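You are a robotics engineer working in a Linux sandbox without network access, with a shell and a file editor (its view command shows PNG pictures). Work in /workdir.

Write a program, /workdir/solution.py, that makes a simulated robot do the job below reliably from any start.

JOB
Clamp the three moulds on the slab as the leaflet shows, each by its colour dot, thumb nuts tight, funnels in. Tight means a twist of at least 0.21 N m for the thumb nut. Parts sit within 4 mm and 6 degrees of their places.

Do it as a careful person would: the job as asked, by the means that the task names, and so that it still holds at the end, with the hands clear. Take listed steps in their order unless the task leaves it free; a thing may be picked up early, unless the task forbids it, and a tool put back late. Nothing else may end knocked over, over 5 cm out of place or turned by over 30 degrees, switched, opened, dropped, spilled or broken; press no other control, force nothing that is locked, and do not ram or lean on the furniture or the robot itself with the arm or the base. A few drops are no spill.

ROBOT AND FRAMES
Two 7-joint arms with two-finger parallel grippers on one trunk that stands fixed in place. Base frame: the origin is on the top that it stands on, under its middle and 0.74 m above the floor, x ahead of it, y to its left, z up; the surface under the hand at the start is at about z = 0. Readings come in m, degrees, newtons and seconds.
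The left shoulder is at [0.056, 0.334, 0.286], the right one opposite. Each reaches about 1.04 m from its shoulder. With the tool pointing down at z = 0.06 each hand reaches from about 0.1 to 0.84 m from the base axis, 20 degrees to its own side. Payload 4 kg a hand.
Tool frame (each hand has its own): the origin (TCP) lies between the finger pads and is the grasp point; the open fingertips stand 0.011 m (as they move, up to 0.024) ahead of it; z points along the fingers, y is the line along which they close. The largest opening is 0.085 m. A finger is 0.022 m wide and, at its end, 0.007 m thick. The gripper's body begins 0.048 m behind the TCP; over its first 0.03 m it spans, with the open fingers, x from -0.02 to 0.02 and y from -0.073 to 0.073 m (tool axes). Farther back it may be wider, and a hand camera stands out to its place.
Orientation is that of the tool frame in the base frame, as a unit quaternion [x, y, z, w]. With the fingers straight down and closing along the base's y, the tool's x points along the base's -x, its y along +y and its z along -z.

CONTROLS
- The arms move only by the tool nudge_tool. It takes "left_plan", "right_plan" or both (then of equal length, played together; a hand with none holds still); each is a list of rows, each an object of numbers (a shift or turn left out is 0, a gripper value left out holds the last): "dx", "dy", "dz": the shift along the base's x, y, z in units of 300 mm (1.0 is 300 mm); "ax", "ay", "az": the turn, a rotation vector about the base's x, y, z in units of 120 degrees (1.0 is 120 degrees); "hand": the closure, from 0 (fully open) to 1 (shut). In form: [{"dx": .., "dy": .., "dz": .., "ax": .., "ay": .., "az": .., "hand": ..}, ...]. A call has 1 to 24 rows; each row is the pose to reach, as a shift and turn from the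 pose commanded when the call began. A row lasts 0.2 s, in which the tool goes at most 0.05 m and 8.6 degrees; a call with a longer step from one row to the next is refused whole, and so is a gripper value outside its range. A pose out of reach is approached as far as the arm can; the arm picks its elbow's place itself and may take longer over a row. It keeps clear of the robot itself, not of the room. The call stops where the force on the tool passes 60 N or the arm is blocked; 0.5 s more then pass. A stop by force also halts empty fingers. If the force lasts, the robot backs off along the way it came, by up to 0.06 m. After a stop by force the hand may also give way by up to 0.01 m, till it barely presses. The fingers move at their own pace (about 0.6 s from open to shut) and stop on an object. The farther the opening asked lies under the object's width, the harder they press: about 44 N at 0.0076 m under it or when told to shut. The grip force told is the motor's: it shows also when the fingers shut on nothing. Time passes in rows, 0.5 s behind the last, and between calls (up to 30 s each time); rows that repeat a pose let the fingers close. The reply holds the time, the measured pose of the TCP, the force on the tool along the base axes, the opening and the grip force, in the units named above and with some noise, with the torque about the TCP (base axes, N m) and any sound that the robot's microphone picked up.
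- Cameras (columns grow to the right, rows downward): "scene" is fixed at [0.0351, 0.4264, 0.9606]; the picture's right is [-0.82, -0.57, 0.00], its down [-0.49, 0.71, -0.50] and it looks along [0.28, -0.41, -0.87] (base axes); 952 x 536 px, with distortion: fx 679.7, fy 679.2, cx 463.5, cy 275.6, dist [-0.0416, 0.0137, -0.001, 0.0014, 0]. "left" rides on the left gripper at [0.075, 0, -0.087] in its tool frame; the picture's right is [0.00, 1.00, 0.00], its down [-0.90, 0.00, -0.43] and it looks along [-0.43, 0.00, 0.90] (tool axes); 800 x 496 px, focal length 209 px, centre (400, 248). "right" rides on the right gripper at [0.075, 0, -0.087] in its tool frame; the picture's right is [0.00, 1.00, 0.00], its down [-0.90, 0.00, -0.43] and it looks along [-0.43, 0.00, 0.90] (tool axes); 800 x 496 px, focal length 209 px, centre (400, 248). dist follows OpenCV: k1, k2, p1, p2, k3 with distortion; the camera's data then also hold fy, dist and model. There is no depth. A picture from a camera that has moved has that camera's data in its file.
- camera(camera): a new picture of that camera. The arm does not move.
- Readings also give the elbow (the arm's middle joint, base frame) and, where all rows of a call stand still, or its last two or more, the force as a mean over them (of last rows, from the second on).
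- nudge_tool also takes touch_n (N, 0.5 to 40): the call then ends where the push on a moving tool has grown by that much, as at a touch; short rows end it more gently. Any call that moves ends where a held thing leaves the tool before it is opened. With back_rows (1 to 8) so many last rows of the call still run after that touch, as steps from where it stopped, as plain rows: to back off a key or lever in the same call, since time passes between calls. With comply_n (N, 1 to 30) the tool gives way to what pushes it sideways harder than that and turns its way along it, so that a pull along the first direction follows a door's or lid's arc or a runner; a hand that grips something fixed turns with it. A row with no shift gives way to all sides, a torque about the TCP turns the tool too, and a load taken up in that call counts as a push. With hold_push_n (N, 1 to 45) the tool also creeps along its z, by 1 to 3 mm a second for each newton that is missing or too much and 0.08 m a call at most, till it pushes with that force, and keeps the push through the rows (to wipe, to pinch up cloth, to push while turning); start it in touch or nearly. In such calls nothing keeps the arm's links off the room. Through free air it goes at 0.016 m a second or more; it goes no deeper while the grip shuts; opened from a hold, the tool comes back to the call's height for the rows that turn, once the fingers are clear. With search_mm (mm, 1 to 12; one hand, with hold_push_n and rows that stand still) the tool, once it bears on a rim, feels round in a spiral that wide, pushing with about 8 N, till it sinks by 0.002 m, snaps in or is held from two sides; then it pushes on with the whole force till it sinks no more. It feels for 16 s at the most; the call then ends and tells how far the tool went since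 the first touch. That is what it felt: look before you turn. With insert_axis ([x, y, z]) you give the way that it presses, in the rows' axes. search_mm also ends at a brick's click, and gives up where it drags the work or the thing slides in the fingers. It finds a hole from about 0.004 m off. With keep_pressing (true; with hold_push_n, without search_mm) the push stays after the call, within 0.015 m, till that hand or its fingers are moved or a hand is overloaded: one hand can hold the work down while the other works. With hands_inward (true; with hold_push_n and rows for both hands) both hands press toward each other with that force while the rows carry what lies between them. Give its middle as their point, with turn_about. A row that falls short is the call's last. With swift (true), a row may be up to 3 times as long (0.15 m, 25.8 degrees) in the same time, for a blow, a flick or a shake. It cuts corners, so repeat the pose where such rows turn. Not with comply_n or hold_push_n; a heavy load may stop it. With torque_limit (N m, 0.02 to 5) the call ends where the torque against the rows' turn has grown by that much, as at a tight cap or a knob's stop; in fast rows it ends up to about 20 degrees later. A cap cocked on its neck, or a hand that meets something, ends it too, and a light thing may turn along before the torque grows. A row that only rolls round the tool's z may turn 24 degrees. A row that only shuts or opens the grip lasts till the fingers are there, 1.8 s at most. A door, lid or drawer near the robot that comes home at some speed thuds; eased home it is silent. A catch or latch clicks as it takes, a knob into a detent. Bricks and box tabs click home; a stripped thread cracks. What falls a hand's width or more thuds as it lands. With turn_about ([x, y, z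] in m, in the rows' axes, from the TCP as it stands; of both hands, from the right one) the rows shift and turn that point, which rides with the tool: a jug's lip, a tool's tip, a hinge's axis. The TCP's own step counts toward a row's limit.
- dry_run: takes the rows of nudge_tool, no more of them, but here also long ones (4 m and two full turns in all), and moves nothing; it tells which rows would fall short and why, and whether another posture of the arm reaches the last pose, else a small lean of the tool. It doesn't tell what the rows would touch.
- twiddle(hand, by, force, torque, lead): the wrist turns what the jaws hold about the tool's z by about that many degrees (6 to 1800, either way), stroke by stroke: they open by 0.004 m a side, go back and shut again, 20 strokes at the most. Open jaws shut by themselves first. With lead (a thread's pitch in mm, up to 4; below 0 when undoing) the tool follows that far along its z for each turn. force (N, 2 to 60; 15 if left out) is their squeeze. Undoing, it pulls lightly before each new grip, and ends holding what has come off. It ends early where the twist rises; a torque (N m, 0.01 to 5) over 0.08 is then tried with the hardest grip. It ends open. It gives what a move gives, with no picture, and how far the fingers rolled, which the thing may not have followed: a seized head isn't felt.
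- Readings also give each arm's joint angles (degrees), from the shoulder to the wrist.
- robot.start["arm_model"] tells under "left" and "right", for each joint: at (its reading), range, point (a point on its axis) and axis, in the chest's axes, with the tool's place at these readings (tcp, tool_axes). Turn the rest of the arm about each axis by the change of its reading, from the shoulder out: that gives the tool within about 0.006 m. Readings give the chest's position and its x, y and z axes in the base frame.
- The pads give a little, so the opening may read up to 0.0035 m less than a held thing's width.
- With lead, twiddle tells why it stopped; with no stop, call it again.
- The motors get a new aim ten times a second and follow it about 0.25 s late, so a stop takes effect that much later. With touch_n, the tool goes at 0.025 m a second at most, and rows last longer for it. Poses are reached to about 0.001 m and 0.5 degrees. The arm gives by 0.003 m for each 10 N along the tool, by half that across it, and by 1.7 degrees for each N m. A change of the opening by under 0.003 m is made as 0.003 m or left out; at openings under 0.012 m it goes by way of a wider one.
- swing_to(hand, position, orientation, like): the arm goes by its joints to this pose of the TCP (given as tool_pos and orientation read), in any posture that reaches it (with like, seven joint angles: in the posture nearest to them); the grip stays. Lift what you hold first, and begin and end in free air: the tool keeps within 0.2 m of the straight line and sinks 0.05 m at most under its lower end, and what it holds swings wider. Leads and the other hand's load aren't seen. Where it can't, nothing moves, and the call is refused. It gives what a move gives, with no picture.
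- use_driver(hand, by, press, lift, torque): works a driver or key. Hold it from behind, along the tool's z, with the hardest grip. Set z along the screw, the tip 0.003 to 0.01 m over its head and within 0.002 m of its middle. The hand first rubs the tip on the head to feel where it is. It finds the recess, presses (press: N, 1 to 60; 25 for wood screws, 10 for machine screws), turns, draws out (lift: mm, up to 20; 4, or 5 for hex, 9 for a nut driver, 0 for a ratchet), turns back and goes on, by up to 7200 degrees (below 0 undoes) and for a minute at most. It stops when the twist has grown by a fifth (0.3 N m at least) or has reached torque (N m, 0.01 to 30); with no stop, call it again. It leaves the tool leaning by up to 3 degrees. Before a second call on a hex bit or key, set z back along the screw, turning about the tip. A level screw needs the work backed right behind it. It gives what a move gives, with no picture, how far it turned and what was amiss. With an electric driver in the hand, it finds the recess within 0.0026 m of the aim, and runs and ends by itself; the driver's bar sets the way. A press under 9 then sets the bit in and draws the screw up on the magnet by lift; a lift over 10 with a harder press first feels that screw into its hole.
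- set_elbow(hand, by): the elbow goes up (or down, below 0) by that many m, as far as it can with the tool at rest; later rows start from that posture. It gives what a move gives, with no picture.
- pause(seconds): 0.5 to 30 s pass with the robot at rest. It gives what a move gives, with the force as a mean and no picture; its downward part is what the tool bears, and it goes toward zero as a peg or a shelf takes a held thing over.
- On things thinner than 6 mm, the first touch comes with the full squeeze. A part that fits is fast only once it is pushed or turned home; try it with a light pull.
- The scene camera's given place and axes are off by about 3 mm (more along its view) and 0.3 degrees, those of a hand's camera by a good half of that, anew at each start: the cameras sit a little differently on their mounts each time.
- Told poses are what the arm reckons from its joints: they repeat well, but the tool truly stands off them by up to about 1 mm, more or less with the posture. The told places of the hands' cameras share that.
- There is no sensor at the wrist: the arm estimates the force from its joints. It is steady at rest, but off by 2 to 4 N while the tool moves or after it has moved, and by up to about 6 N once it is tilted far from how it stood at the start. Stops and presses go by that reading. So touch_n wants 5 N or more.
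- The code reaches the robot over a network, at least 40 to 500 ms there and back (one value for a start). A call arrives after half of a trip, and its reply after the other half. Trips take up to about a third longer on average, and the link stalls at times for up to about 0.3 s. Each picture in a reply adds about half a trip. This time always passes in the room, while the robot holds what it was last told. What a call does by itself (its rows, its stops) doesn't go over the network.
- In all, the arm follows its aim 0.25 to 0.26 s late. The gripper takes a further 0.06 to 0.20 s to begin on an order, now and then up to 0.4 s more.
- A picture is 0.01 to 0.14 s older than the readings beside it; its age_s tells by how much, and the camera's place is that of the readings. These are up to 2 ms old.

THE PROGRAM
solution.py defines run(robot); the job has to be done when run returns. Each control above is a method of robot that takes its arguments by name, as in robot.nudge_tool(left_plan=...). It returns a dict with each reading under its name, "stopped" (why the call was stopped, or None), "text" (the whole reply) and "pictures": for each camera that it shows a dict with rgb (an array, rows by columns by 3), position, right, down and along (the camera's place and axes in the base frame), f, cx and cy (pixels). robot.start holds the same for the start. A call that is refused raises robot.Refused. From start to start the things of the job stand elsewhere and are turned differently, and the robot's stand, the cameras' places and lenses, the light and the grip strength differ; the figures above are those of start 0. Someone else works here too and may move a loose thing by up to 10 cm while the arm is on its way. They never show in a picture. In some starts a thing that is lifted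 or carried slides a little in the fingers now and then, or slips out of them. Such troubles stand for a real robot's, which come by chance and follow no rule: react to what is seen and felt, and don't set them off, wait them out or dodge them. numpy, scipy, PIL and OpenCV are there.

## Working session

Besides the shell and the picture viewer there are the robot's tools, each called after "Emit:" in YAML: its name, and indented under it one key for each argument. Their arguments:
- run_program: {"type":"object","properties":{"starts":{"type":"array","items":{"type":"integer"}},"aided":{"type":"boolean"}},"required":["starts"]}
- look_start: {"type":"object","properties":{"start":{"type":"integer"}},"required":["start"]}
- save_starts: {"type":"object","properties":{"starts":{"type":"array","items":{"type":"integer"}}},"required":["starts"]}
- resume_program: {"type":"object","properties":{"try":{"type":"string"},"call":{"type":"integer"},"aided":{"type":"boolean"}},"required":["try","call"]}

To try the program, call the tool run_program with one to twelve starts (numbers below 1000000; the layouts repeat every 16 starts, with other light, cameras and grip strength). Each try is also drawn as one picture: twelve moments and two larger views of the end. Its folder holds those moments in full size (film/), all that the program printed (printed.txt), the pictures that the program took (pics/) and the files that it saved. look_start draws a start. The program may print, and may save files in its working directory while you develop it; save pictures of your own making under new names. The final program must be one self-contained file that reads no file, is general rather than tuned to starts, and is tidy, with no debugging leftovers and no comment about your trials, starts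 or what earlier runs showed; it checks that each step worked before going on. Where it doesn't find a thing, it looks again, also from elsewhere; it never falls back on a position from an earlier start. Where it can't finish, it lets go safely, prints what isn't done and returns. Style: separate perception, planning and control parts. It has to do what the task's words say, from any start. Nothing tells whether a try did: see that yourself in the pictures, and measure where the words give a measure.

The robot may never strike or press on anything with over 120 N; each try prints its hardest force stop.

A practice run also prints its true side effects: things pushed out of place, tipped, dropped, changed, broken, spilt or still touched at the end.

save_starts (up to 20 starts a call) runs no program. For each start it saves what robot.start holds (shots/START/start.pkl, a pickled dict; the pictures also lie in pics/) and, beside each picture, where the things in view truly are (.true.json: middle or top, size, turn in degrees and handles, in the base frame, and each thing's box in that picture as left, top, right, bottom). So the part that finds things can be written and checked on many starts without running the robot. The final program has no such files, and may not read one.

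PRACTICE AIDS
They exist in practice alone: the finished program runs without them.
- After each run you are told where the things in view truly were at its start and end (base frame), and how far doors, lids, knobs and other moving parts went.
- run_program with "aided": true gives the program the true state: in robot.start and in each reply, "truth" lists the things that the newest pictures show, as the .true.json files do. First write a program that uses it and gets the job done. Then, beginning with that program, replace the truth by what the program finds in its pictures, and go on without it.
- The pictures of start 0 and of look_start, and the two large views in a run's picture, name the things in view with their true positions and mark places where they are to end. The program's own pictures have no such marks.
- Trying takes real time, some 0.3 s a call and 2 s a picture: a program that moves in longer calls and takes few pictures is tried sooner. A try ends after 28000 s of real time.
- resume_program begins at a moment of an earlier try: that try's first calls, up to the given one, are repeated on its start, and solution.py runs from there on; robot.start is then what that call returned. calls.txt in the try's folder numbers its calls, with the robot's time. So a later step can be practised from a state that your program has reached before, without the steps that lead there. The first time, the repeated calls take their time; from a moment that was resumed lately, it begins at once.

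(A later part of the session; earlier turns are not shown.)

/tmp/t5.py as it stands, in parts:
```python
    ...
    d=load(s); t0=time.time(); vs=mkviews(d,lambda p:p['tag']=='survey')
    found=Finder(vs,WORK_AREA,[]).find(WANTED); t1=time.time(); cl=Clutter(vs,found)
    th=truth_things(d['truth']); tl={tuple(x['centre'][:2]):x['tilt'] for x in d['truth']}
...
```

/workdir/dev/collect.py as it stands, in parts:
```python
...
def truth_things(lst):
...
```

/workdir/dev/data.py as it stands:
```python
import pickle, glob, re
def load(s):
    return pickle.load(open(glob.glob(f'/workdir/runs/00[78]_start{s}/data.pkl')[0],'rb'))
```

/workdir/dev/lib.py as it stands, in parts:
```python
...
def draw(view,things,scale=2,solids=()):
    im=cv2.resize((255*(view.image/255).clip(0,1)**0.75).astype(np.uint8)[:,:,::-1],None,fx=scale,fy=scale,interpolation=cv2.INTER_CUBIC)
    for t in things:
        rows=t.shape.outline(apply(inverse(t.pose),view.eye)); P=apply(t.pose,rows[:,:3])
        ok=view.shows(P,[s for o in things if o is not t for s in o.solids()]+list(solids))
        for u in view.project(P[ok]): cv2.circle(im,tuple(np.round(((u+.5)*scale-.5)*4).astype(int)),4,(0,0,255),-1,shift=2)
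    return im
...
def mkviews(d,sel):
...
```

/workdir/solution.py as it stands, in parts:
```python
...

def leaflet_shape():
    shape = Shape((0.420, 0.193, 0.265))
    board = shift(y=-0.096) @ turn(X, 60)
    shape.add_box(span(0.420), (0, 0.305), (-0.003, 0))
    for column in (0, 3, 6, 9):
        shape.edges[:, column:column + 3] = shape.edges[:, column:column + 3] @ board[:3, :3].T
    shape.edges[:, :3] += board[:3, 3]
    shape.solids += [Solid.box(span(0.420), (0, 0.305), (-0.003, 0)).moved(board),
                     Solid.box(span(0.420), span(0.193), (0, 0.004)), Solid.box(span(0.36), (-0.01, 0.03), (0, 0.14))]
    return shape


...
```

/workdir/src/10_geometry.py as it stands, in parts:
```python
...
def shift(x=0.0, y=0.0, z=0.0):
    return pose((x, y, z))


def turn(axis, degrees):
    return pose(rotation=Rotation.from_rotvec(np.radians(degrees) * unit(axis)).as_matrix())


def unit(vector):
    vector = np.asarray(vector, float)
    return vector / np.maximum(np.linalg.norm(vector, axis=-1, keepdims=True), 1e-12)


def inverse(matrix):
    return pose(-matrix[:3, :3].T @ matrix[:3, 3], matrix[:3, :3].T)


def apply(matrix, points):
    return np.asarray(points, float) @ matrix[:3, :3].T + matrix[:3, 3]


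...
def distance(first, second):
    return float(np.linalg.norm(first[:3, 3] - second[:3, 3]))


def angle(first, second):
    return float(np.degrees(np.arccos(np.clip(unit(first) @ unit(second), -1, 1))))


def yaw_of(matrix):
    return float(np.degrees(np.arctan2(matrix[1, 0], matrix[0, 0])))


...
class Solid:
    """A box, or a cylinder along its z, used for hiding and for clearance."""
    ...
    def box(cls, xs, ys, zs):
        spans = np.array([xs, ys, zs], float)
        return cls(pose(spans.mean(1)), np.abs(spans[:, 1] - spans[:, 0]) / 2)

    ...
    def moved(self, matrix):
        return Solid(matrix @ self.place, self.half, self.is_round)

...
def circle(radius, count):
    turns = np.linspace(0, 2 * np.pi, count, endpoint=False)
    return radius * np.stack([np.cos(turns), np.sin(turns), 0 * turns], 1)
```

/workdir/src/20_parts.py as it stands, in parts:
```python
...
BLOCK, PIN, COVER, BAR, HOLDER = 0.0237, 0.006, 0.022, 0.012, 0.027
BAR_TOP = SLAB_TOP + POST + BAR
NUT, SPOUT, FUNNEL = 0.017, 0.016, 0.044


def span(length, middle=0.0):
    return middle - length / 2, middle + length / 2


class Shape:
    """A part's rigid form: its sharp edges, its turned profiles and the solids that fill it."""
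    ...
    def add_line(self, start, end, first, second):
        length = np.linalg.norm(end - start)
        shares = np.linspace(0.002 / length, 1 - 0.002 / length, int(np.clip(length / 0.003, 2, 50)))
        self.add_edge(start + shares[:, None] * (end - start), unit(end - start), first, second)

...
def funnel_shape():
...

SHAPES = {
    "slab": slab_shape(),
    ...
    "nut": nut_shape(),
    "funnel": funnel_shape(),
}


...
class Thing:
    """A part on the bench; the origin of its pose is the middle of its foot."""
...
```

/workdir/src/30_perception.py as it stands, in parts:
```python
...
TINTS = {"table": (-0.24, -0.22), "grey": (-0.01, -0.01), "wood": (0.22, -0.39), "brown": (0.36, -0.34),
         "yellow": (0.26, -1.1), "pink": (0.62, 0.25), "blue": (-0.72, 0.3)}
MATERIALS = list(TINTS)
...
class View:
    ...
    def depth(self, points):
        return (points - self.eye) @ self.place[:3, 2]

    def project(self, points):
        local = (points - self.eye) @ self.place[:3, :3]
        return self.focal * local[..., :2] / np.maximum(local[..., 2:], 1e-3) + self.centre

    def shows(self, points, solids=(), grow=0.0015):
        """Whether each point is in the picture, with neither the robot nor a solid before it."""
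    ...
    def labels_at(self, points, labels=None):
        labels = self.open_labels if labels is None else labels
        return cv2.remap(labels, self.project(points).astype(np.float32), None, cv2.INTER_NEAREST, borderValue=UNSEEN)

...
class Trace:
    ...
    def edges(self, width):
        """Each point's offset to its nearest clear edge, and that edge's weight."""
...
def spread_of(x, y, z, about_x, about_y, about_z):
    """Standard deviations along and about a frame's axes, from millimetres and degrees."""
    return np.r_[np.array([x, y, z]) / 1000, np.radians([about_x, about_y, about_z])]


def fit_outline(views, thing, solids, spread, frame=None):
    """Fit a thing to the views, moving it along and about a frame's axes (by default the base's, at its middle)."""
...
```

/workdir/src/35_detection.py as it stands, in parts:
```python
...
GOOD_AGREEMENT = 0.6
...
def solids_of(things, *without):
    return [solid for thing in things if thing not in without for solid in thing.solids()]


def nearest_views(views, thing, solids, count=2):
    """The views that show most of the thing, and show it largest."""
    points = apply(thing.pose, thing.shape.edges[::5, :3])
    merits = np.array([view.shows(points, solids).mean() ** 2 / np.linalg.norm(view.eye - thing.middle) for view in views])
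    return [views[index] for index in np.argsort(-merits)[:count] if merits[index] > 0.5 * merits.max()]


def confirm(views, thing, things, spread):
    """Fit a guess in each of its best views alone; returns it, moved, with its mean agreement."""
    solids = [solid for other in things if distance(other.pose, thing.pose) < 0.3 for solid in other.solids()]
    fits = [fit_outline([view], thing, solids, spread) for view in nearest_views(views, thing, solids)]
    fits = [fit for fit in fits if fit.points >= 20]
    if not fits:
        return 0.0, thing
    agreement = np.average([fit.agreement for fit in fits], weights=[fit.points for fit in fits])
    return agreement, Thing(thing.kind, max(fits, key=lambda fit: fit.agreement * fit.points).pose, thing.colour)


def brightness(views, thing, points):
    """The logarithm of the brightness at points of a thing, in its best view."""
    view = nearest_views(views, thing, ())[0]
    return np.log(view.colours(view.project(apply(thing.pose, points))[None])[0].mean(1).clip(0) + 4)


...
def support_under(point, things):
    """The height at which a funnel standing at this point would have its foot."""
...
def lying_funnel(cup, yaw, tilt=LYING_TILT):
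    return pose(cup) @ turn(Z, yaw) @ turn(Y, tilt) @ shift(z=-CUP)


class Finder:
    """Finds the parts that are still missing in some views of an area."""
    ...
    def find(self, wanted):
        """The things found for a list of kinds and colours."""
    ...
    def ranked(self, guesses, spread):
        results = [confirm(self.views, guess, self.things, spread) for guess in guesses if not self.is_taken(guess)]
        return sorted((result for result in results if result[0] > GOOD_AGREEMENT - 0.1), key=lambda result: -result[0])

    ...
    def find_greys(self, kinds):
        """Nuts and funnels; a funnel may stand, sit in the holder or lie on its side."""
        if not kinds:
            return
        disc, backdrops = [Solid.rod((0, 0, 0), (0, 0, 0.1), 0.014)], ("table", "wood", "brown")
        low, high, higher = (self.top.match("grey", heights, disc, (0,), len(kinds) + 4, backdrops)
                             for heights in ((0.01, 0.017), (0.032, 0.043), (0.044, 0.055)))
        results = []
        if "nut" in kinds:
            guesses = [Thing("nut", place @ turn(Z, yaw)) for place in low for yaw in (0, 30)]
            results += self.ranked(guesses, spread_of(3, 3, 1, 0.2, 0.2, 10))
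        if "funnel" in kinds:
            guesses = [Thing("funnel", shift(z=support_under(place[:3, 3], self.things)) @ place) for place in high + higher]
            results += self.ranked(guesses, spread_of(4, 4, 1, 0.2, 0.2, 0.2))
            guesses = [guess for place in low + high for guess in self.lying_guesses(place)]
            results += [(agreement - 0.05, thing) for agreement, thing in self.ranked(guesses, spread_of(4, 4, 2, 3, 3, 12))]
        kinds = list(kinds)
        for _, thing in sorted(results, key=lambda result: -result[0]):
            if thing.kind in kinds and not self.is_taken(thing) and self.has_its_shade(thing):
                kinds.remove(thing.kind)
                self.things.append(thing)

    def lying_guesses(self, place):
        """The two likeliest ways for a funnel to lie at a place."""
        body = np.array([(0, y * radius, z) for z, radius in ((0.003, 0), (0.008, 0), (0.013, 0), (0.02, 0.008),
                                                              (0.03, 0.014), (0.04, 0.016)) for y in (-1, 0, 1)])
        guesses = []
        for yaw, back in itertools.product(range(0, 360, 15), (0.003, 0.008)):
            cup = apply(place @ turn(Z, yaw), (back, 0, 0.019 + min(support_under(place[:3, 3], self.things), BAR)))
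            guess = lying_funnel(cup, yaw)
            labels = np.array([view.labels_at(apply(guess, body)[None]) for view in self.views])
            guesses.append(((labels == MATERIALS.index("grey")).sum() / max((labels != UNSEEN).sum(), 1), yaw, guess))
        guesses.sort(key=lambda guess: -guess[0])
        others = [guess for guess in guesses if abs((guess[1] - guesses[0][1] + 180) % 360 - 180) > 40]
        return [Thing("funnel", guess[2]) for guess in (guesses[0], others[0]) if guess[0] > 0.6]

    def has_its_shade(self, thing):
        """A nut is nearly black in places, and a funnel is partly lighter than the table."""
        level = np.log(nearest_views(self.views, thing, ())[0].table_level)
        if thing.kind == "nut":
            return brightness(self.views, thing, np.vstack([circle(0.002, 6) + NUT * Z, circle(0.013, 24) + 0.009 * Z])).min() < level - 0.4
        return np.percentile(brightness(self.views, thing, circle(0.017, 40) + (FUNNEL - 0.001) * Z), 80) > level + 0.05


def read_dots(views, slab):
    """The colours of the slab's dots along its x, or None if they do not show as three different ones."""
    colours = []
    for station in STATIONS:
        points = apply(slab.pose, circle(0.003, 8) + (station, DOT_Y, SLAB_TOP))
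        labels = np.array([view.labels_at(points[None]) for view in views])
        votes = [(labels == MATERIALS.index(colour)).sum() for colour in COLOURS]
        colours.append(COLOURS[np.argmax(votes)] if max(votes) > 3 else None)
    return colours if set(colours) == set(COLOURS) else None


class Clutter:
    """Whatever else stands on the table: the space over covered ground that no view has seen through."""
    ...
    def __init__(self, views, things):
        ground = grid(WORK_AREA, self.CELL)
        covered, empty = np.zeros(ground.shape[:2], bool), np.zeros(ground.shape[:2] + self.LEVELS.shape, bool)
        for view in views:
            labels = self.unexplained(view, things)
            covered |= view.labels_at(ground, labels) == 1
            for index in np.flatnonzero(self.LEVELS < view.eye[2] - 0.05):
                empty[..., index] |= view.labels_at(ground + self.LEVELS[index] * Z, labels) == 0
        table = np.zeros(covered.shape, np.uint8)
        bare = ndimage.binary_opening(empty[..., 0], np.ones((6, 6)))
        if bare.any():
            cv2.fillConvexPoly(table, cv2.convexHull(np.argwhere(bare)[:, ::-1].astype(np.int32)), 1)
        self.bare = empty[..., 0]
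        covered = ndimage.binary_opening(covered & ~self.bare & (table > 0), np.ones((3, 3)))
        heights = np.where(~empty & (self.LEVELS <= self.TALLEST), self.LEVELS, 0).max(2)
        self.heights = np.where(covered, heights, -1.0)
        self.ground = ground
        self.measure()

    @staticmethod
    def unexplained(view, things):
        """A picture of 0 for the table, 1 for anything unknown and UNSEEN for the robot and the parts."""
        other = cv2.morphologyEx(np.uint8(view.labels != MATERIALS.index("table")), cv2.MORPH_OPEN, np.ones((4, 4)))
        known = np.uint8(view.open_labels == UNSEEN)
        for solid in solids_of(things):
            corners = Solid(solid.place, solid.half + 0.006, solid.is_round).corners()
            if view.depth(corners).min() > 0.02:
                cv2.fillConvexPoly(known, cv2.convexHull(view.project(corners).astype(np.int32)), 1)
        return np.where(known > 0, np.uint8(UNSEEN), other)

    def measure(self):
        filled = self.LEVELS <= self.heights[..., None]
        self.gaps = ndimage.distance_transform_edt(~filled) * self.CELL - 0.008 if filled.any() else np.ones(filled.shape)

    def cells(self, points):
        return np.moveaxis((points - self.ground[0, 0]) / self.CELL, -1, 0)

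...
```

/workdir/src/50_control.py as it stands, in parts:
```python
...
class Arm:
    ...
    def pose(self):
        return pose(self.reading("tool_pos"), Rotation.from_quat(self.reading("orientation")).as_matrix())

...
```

View /tmp/sheet.png

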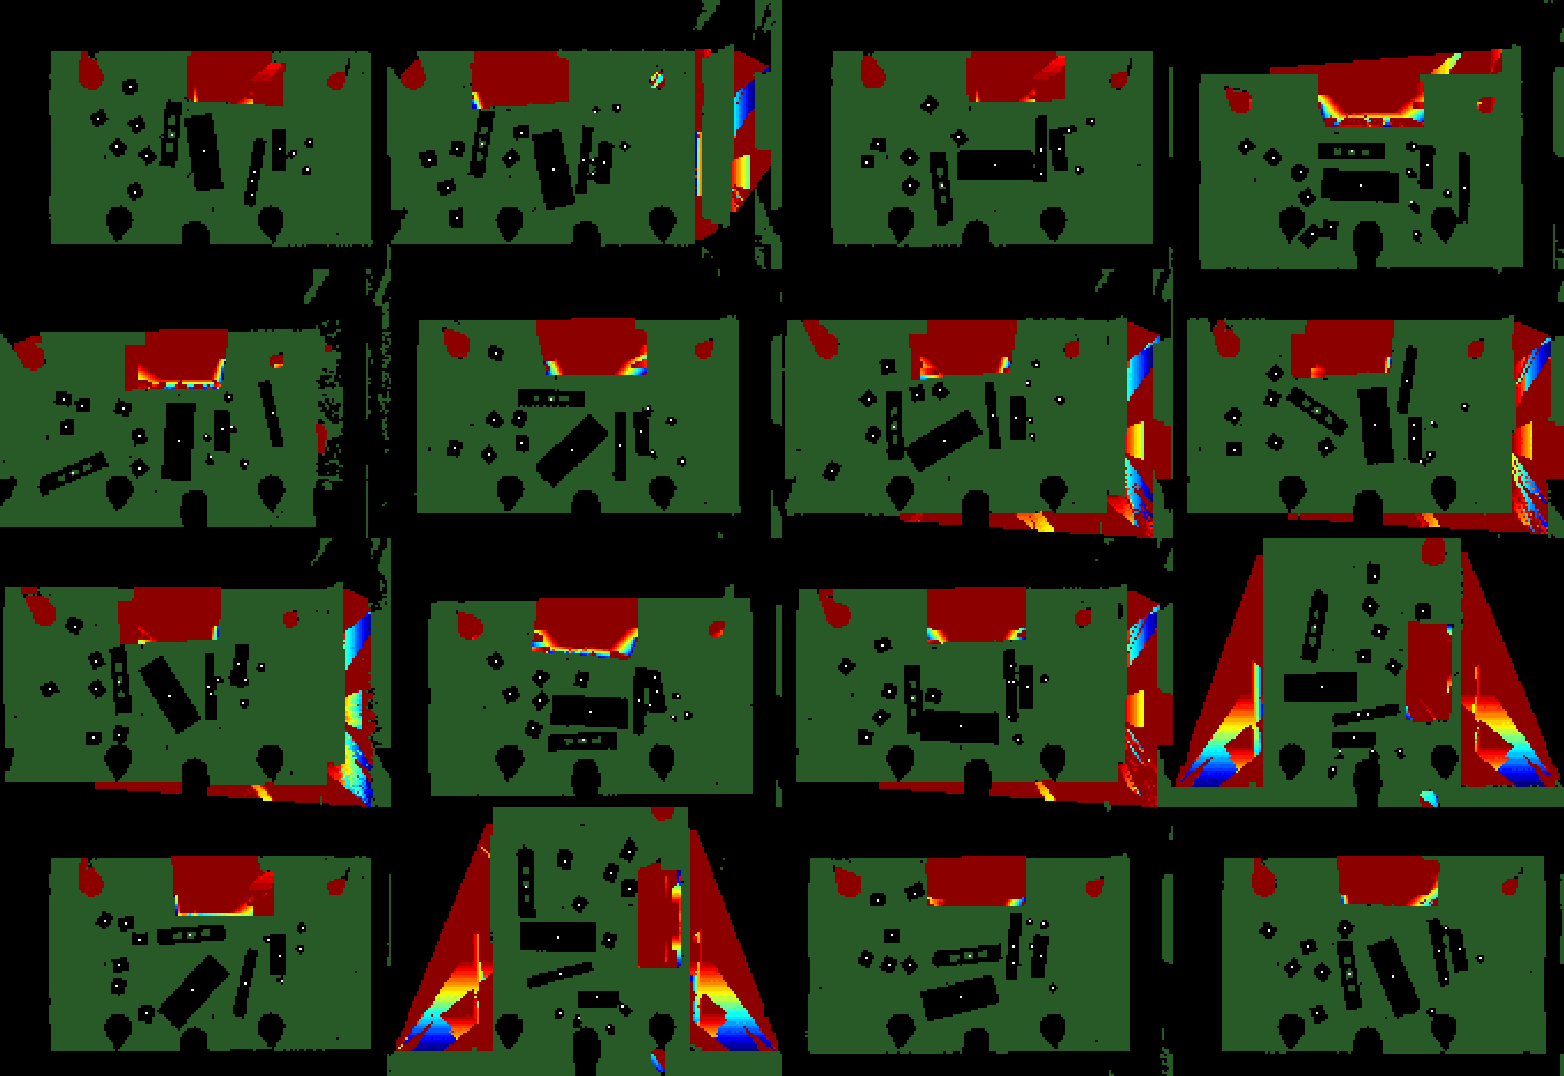

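```bash
cd /workdir; cat > /tmp/t6.py <<'E'
exec(open('/workdir/dev/lib.py').read())
rows=[]
for s,xy in ((167,(.185,-.226)),(171,(.088,.118)),(171,(.086,-.023)),(161,(.316,-.032))):
    d=load(s); vs=mkviews(d,lambda p:p['tag']=='survey'); P=np.array([[*xy,0.015]])
    found=Finder(vs,((xy[0]-.25,xy[0]+.25),(xy[1]-.25,xy[1]+.25)),[t for t in truth_things(d['truth']) if t.kind!='funnel']).find([('funnel','')]*3)
    r=[]
    for v in sorted(vs,key=lambda v:np.linalg.norm(v.eye-P[0])+9*(not (v.depth(P)[0]>0 and (v.project(P)[0]>0).all() and (v.project(P)[0]<[800,400]).all())))[:5]:
        u=v.project(P)[0]; im=draw(v,found,4); m=cv2.resize(v.open_labels,None,fx=4,fy=4,interpolation=cv2.INTER_NEAREST)==255; im[m,0]=255
        r.append(cv2.getRectSubPix(im,(300,300),tuple(map(float,u*4))))
    rows.append(np.hstack(r))
cv2.imwrite('/tmp/sheet.png',np.vstack(rows))
E
python3 /tmp/t6.py
```

```text
(no output)
```

View /tmp/sheet.png

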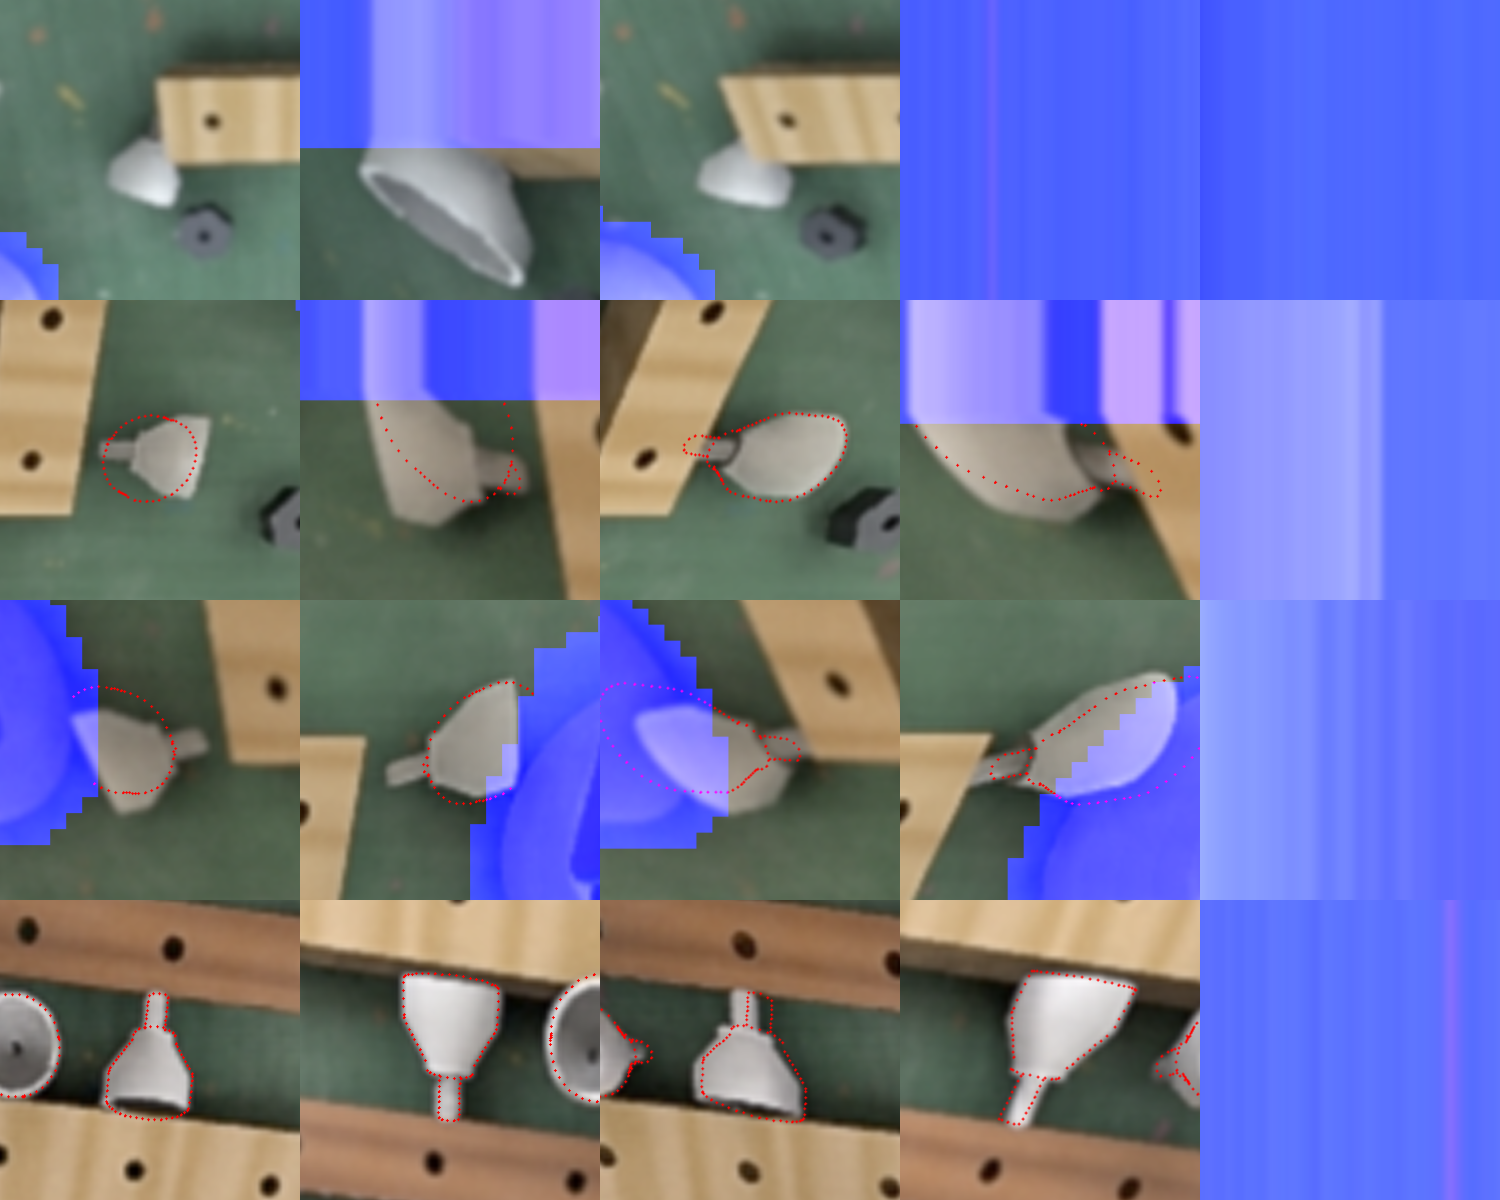

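```bash
cd /workdir; python3 - <<'E'
s=open('src/20_parts.py').read()
s=s.replace('SHAPES = {','''def leaflet_shape():
    """A board that leans back on its stand; it faces the way of -y."""
    shape = Shape((0.420, 0.193, 0.265))
    shape.solids += [Solid.box(span(0.420), (0, 0.305), (-0.006, 0)).moved(LEAFLET_BOARD),
                     Solid.box(span(0.420), span(0.193), (0, 0.004)), Solid.box(span(0.36), (-0.01, 0.03), (0, 0.14))]
    return shape


SHAPES = {''').replace('''    "funnel": funnel_shape(),
''','''    "funnel": funnel_shape(),
    "leaflet": leaflet_shape(),
''').replace('''0.017, 0.016, 0.044
''','''0.017, 0.016, 0.044
LEAFLET_BOARD = shift(y=-0.096) @ turn(X, 60)
''')
open('src/20_parts.py','w').write(s)
s=open('src/30_perception.py').read()
s=s.replace('"blue": (-0.72, 0.3)}','"blue": (-0.72, 0.3), "teal": (-0.55, -0.07)}')
open('src/30_perception.py','w').write(s)
s=open('src/35_detection.py').read()
a=s.index('def confirm'); b=s.index('def brightness')
s=s[:a]+'''def confirm(views, guess, things, spread):
    """Fit a guess in its best view and check it in the next best; returns its mean agreement and the thing."""
    solids = [solid for other in things if distance(other.pose, guess.pose) < 0.3 for solid in other.solids()]
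    best, *others = nearest_views(views, guess, solids, 3)
    fits = [fit_outline([best], guess, solids, spread)]
    if fits[0].points < 20 or fits[0].agreement < GOOD_AGREEMENT - 0.1:
        return 0.0, guess
    thing = Thing(guess.kind, fits[0].pose, guess.colour)
    fits += [fit_outline([view], thing, solids, np.minimum(spread, spread_of(2, 2, 1, 1, 1, 2))) for view in others]
    return np.average([fit.agreement for fit in fits], weights=[fit.points for fit in fits]), thing


'''+s[b:]
s=s.replace('def nearest_views(views, thing, solids, count=2):','def nearest_views(views, thing, solids, count=1):').replace('merits[index] > 0.5 * merits.max()','merits[index] >= 0.4 * merits.max()')
s=s.replace('''            results += [(agreement - 0.05, thing) for agreement, thing in self.ranked(guesses, spread_of(4, 4, 2, 3, 3, 12))]''','''            results += self.ranked(guesses, spread_of(4, 4, 2, 3, 3, 12))''')
s=s.replace('''            guesses = [guess for place in low + high for guess in self.lying_guesses(place)]''','''            guesses = [guess for place in low for guess in self.lying_guesses(place)]''')
s=s.replace('((0.01, 0.017), (0.032, 0.043)','((0.012, 0.02), (0.032, 0.043)')
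a=s.index('    def lying_guesses'); b=s.index('def read_dots')
s=s[:a]+'''    def lying_guesses(self, place):
        """The three likeliest ways for a funnel to lie at a place."""
        spine = [(0.003, 0), (0.008, 0), (0.013, 0), (0.02, 0.008), (0.03, 0.014), (0.041, 0.016)]
        body = np.array([(0, side * radius, z) for z, radius in spine for side in (-1, 0, 1)])
        beyond = np.array([(0, side * radius, z) for z, radius in ((0.01, 0.011), (0.02, 0.017), (0.054, 0.008)) for side in (-1, 1)])
        cup = 0.019 + min(support_under(place[:3, 3], self.things), BAR)
        poses = [lying_funnel(apply(place @ turn(Z, yaw), (back, 0, cup)), yaw)
                 for yaw, back in itertools.product(range(0, 360, 15), (0.002, 0.007))]
        solids = solids_of([thing for thing in self.things if distance(thing.pose, place) < 0.2])
        scores = 0
        for model, weight in ((body, 1), (beyond, -0.4)):
            points = np.array([apply(guess, model) for guess in poses])
            shown = np.array([view.shows(points.reshape(-1, 3), solids, -0.001).reshape(points.shape[:2]) for view in self.views])
            grey = np.array([view.labels_at(points) == MATERIALS.index("grey") for view in self.views])
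            scores += weight * (grey & shown).sum((0, 2)) / (shown.sum((0, 2)) + 1)
        chosen = []
        for index in np.argsort(-scores):
            if scores[index] > 0.45 and all(angle(poses[index][:3, 2], other[:3, 2]) > 35 for other in chosen):
                chosen.append(poses[index])
        return [Thing("funnel", guess) for guess in chosen[:3]]

    def has_its_shade(self, thing):
        """A nut is much darker than the table in places, and a funnel is lighter in places."""
        size = thing.shape.size
        body = np.vstack([circle(share * size[0] / 2, 24) + height * size[2] * Z for share, height in ((0.1, 1), (0.7, 0.7), (0.94, 0.97))])
        around = brightness(self.views, thing, apply(inverse(thing.pose), circle(0.035, 24) + thing.middle * [1, 1, 0]))
        shades = brightness(self.views, thing, body)
        if thing.kind == "nut":
            return shades.min() < np.median(around) - 0.4
        return np.percentile(shades, 85) > np.percentile(around, 30) + 0.1


'''+s[b:]
s=s.replace('''        self.ground = ground
        self.measure()
''','''        self.ground, self.empty = ground, empty
        self.measure()

    def find_leaflet(self):
        """The leaflet, as the leaning board that best fills the largest covered patch, or None."""
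        patches, count = ndimage.label(self.heights >= 0)
        sizes = np.bincount(patches.ravel(), minlength=2)[1:]
        if sizes.max() * self.CELL ** 2 < 0.04:
            return None
        spots = self.ground[patches == sizes.argmax() + 1]
        spots = spots[np.linalg.norm(spots - spots.mean(0), axis=1) < 0.09]
        across, up = np.linspace(-0.2, 0.2, 17), np.linspace(0.005, 0.3, 12)
        board = apply(LEAFLET_BOARD, [(x, y, 0) for x in across for y in up[[0, 5, 11]]] + [(x, y, 0) for x in across[::16] for y in up])
        fringe = apply(LEAFLET_BOARD, [(x, 0.005, 0.012) for x in across] + [(x * 1.11, y, 0) for x in across[::16] for y in up])
        best = []
        for yaw in range(0, 360, 2):
            filled, clear = (ndimage.map_coordinates(self.empty, self.cells(spots[:, None] + apply(turn(Z, yaw), points)),
                                                     order=0, mode="nearest").mean(1) for points in (board, fringe))
            scores = clear - 2 * filled
            best.append((scores.max(), yaw, spots[scores.argmax()]))
        score, yaw, spot = max(best, key=lambda entry: entry[0])
        self.score = score
        return Thing("leaflet", pose(spot) @ turn(Z, yaw)) if score > 0.3 else None
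''')
s=s.replace('''Solid(solid.place, solid.half + 0.006, solid.is_round).corners()
            if view.depth(corners).min() > 0.02:
                cv2.fillConvexPoly(known, cv2.convexHull(view.project(corners).astype(np.int32)), 1)''','''Solid(solid.place, solid.half + 0.006 + 0.05 * solid.half.max(), solid.is_round).corners()
            corners = np.linspace(corners[:, None], corners, 9).reshape(-1, 3)
            corners = corners[view.depth(corners) > 0.02]
            if len(corners):
                cv2.fillConvexPoly(known, cv2.convexHull(view.project(corners).astype(np.int32)), 1)''')
open('src/35_detection.py','w').write(s)
s=open('/tmp/t5.py').read()
s=s.replace("cl=Clutter(vs,found)","cl=Clutter(vs,found); lf=cl.find_leaflet(); tr=[x for x in d['truth'] if x['name']=='leaflet'][0]; print('   leaflet',round(cl.score,2),(lf.pose[:2,3]-tr['centre'][:2]).round(3),round(yaw_of(lf.pose)-tr['yaw'])); cl=Clutter(vs,found+[lf])")
open('/tmp/t5.py','w').write(s)
E
cat > /tmp/both.sh <<'E'
export OMP_NUM_THREADS=1 OPENBLAS_NUM_THREADS=1; (python3 $1 $(seq 160 167) > /tmp/a.txt 2>&1 &  python3 $1 $(seq 168 175) > /tmp/b.txt 2>&1; wait); cat /tmp/a.txt /tmp/b.txt
E
bash /tmp/both.sh /tmp/t5.py; python3 -c "
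import cv2,numpy as np
cv2.imwrite('/tmp/sheet.png',np.vstack([cv2.imread('/tmp/sheet160.png'),cv2.imread('/tmp/sheet168.png')]))"
```

```text
   leaflet 0.61 [ 0.006 -0.005] -3
160 15 11.4s 0.9s ['pink', 'blue', 'yellow'] []
   leaflet 0.63 [0.004 0.005] 3
161 15 11.1s 0.9s ['pink', 'blue', 'yellow'] ['funnel@[ 0.316 -0.032] e1 dy0 tilt 67/78 z5/0']
   leaflet 0.75 [-0.002  0.001] -1
162 15 11.4s 0.9s ['pink', 'blue', 'yellow'] []
   leaflet 0.98 [-0.006  0.001] 0
163 15 11.2s 1.0s ['pink', 'blue', 'yellow'] []
   leaflet 0.72 [-0.001  0.004] 1
164 15 11.0s 1.0s ['pink', 'blue', 'yellow'] ['bar@[ 0.389 -0.34 ] e6 dy0 tilt 0/0 z1/0', 'nut@[ 0.461 -0.15 ] e4 dy15 tilt 0/0 z0/0']
   leaflet 0.73 [-0.001 -0.002] -1
165 15 10.2s 0.9s ['pink', 'blue', 'yellow'] []
   leaflet 0.7 [0.002 0.003] 1
166 15 10.7s 0.9s ['pink', 'blue', 'yellow'] []
   leaflet 0.65 [ 0.    -0.003] 0
167 15 9.8s 0.9s ['pink', 'blue', 'yellow'] []
Traceback (most recent call last):
  File "/tmp/t5.py", line 5, in <module>
    found=Finder(vs,WORK_AREA,[]).find(WANTED); t1=time.time(); cl=Clutter(vs,found); lf=cl.find_leaflet(); tr=[x for x in d['truth'] if x['name']=='leaflet'][0]; print('   leaflet',round(cl.score,2),(lf.pose[:2,3]-tr['centre'][:2]).round(3),round(yaw_of(lf.pose)-tr['yaw'])); cl=Clutter(vs,found+[lf])
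                                                                                                                                                                                                         ^^^^^^^
AttributeError: 'NoneType' object has no attribute 'pose'
```

View /tmp/sheet.png

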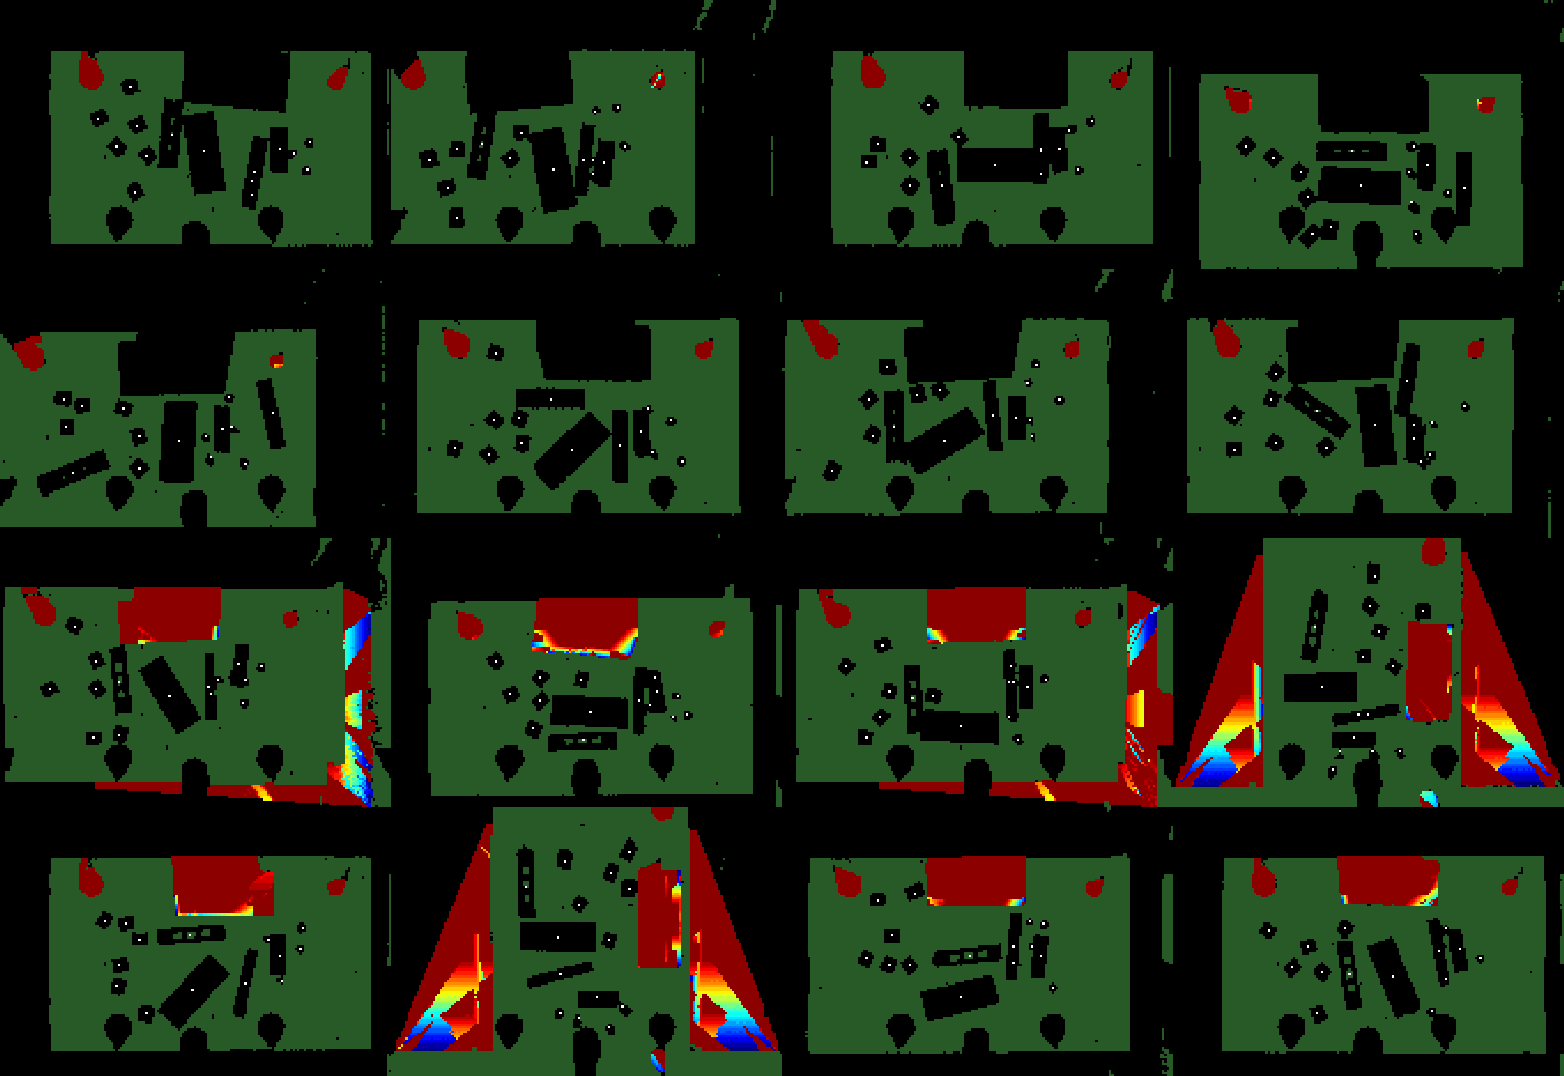

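```bash
cd /workdir; python3 - <<'E'
s=open('src/20_parts.py').read()
s=s.replace('''    shape = Shape((0.420, 0.193, 0.265))
''','''    shape = Shape((0.420, 0.193, 0.265))
    corners = apply(LEAFLET_BOARD, [(-0.21, 0, 0), (0.21, 0, 0), (0.21, 0.305, 0), (-0.21, 0.305, 0)])
    for start, end in zip(corners, np.roll(corners, -1, 0)):
        shape.add_line(start, end, LEAFLET_BOARD[:3, 2], unit((start + end) / 2 - corners.mean(0)))
    shape.edges[:, -1] = 1
''')
open('src/20_parts.py','w').write(s)
s=open('src/35_detection.py').read()
s=s.replace('''        bare = ndimage.binary_opening(empty[..., 0], np.ones((6, 6)))
''','''        patches = ndimage.label(ndimage.binary_opening(empty[..., 0], np.ones((4, 4))))[0]
        bare = (patches > 0) & np.isin(patches, patches[np.linalg.norm(ground - (0.35, 0, 0), axis=2) < 0.35])
''')
s=s.replace('def find_leaflet(self):','def find_leaflet(self, views):')
s=s.replace('''        return Thing("leaflet", pose(spot) @ turn(Z, yaw)) if score > 0.3 else None''','''        if score < 0.3:
            return None
        return confirm(views, Thing("leaflet", pose(spot) @ turn(Z, yaw)), [], spread_of(6, 6, 1, 0.2, 0.2, 2))[1]''')
open('src/35_detection.py','w').write(s)
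s=open('/tmp/t5.py').read()
s=s.replace("cl.find_leaflet()","cl.find_leaflet(vs)")
open('/tmp/t5.py','w').write(s)
E
bash /tmp/both.sh /tmp/t5.py; python3 -c "
import cv2,numpy as np
cv2.imwrite('/tmp/sheet.png',np.vstack([cv2.imread('/tmp/sheet168.png')]))"
```

```text
   leaflet 0.61 [-0.004  0.   ] 0
160 15 8.8s 0.8s ['pink', 'blue', 'yellow'] []
   leaflet 0.63 [-0.001  0.   ] 0
161 15 8.8s 0.8s ['pink', 'blue', 'yellow'] ['funnel@[ 0.316 -0.032] e1 dy0 tilt 67/78 z5/0']
   leaflet 0.75 [-0.004 -0.001] 0
162 15 8.8s 0.8s ['pink', 'blue', 'yellow'] []
   leaflet 0.98 [-0.007  0.001] 1
163 15 8.0s 0.9s ['pink', 'blue', 'yellow'] []
   leaflet 0.72 [-0.008  0.004] -2
164 15 8.6s 0.9s ['pink', 'blue', 'yellow'] ['bar@[ 0.389 -0.34 ] e6 dy0 tilt 0/0 z1/0', 'nut@[ 0.461 -0.15 ] e4 dy15 tilt 0/0 z0/0']
   leaflet 0.73 [-0.011  0.006] -1
165 15 8.7s 0.8s ['pink', 'blue', 'yellow'] []
   leaflet 0.7 [-0.003  0.   ] 1
166 15 8.1s 0.7s ['pink', 'blue', 'yellow'] []
   leaflet 0.65 [-0.007 -0.   ] -1
167 15 7.3s 0.7s ['pink', 'blue', 'yellow'] []
   leaflet 0.57 [0.004 0.002] 0
168 15 8.9s 0.8s ['pink', 'blue', 'yellow'] []
   leaflet 0.61 [-0.004 -0.   ] 0
169 15 8.3s 0.8s ['pink', 'blue', 'yellow'] []
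   leaflet 0.54 [-0.001  0.   ] 0
170 15 8.4s 0.9s ['pink', 'blue', 'yellow'] []
   leaflet 0.49 [-0.002  0.004] 0
171 15 8.3s 0.8s ['pink', 'blue', 'yellow'] []
   leaflet 0.83 [-0.001  0.001] 1
172 15 8.3s 0.9s ['pink', 'blue', 'yellow'] []
   leaflet 0.76 [0.003 0.006] 1
173 15 9.1s 0.8s ['pink', 'blue', 'yellow'] []
   leaflet 0.61 [-0.005  0.001] 0
174 15 8.1s 0.7s ['pink', 'blue', 'yellow'] []
   leaflet 0.55 [-0.005  0.003] 0
175 15 7.3s 0.7s ['pink', 'blue', 'yellow'] ['slab@[ 0.281 -0.114] e2 dy0 tilt 0/0 z4/0']
```

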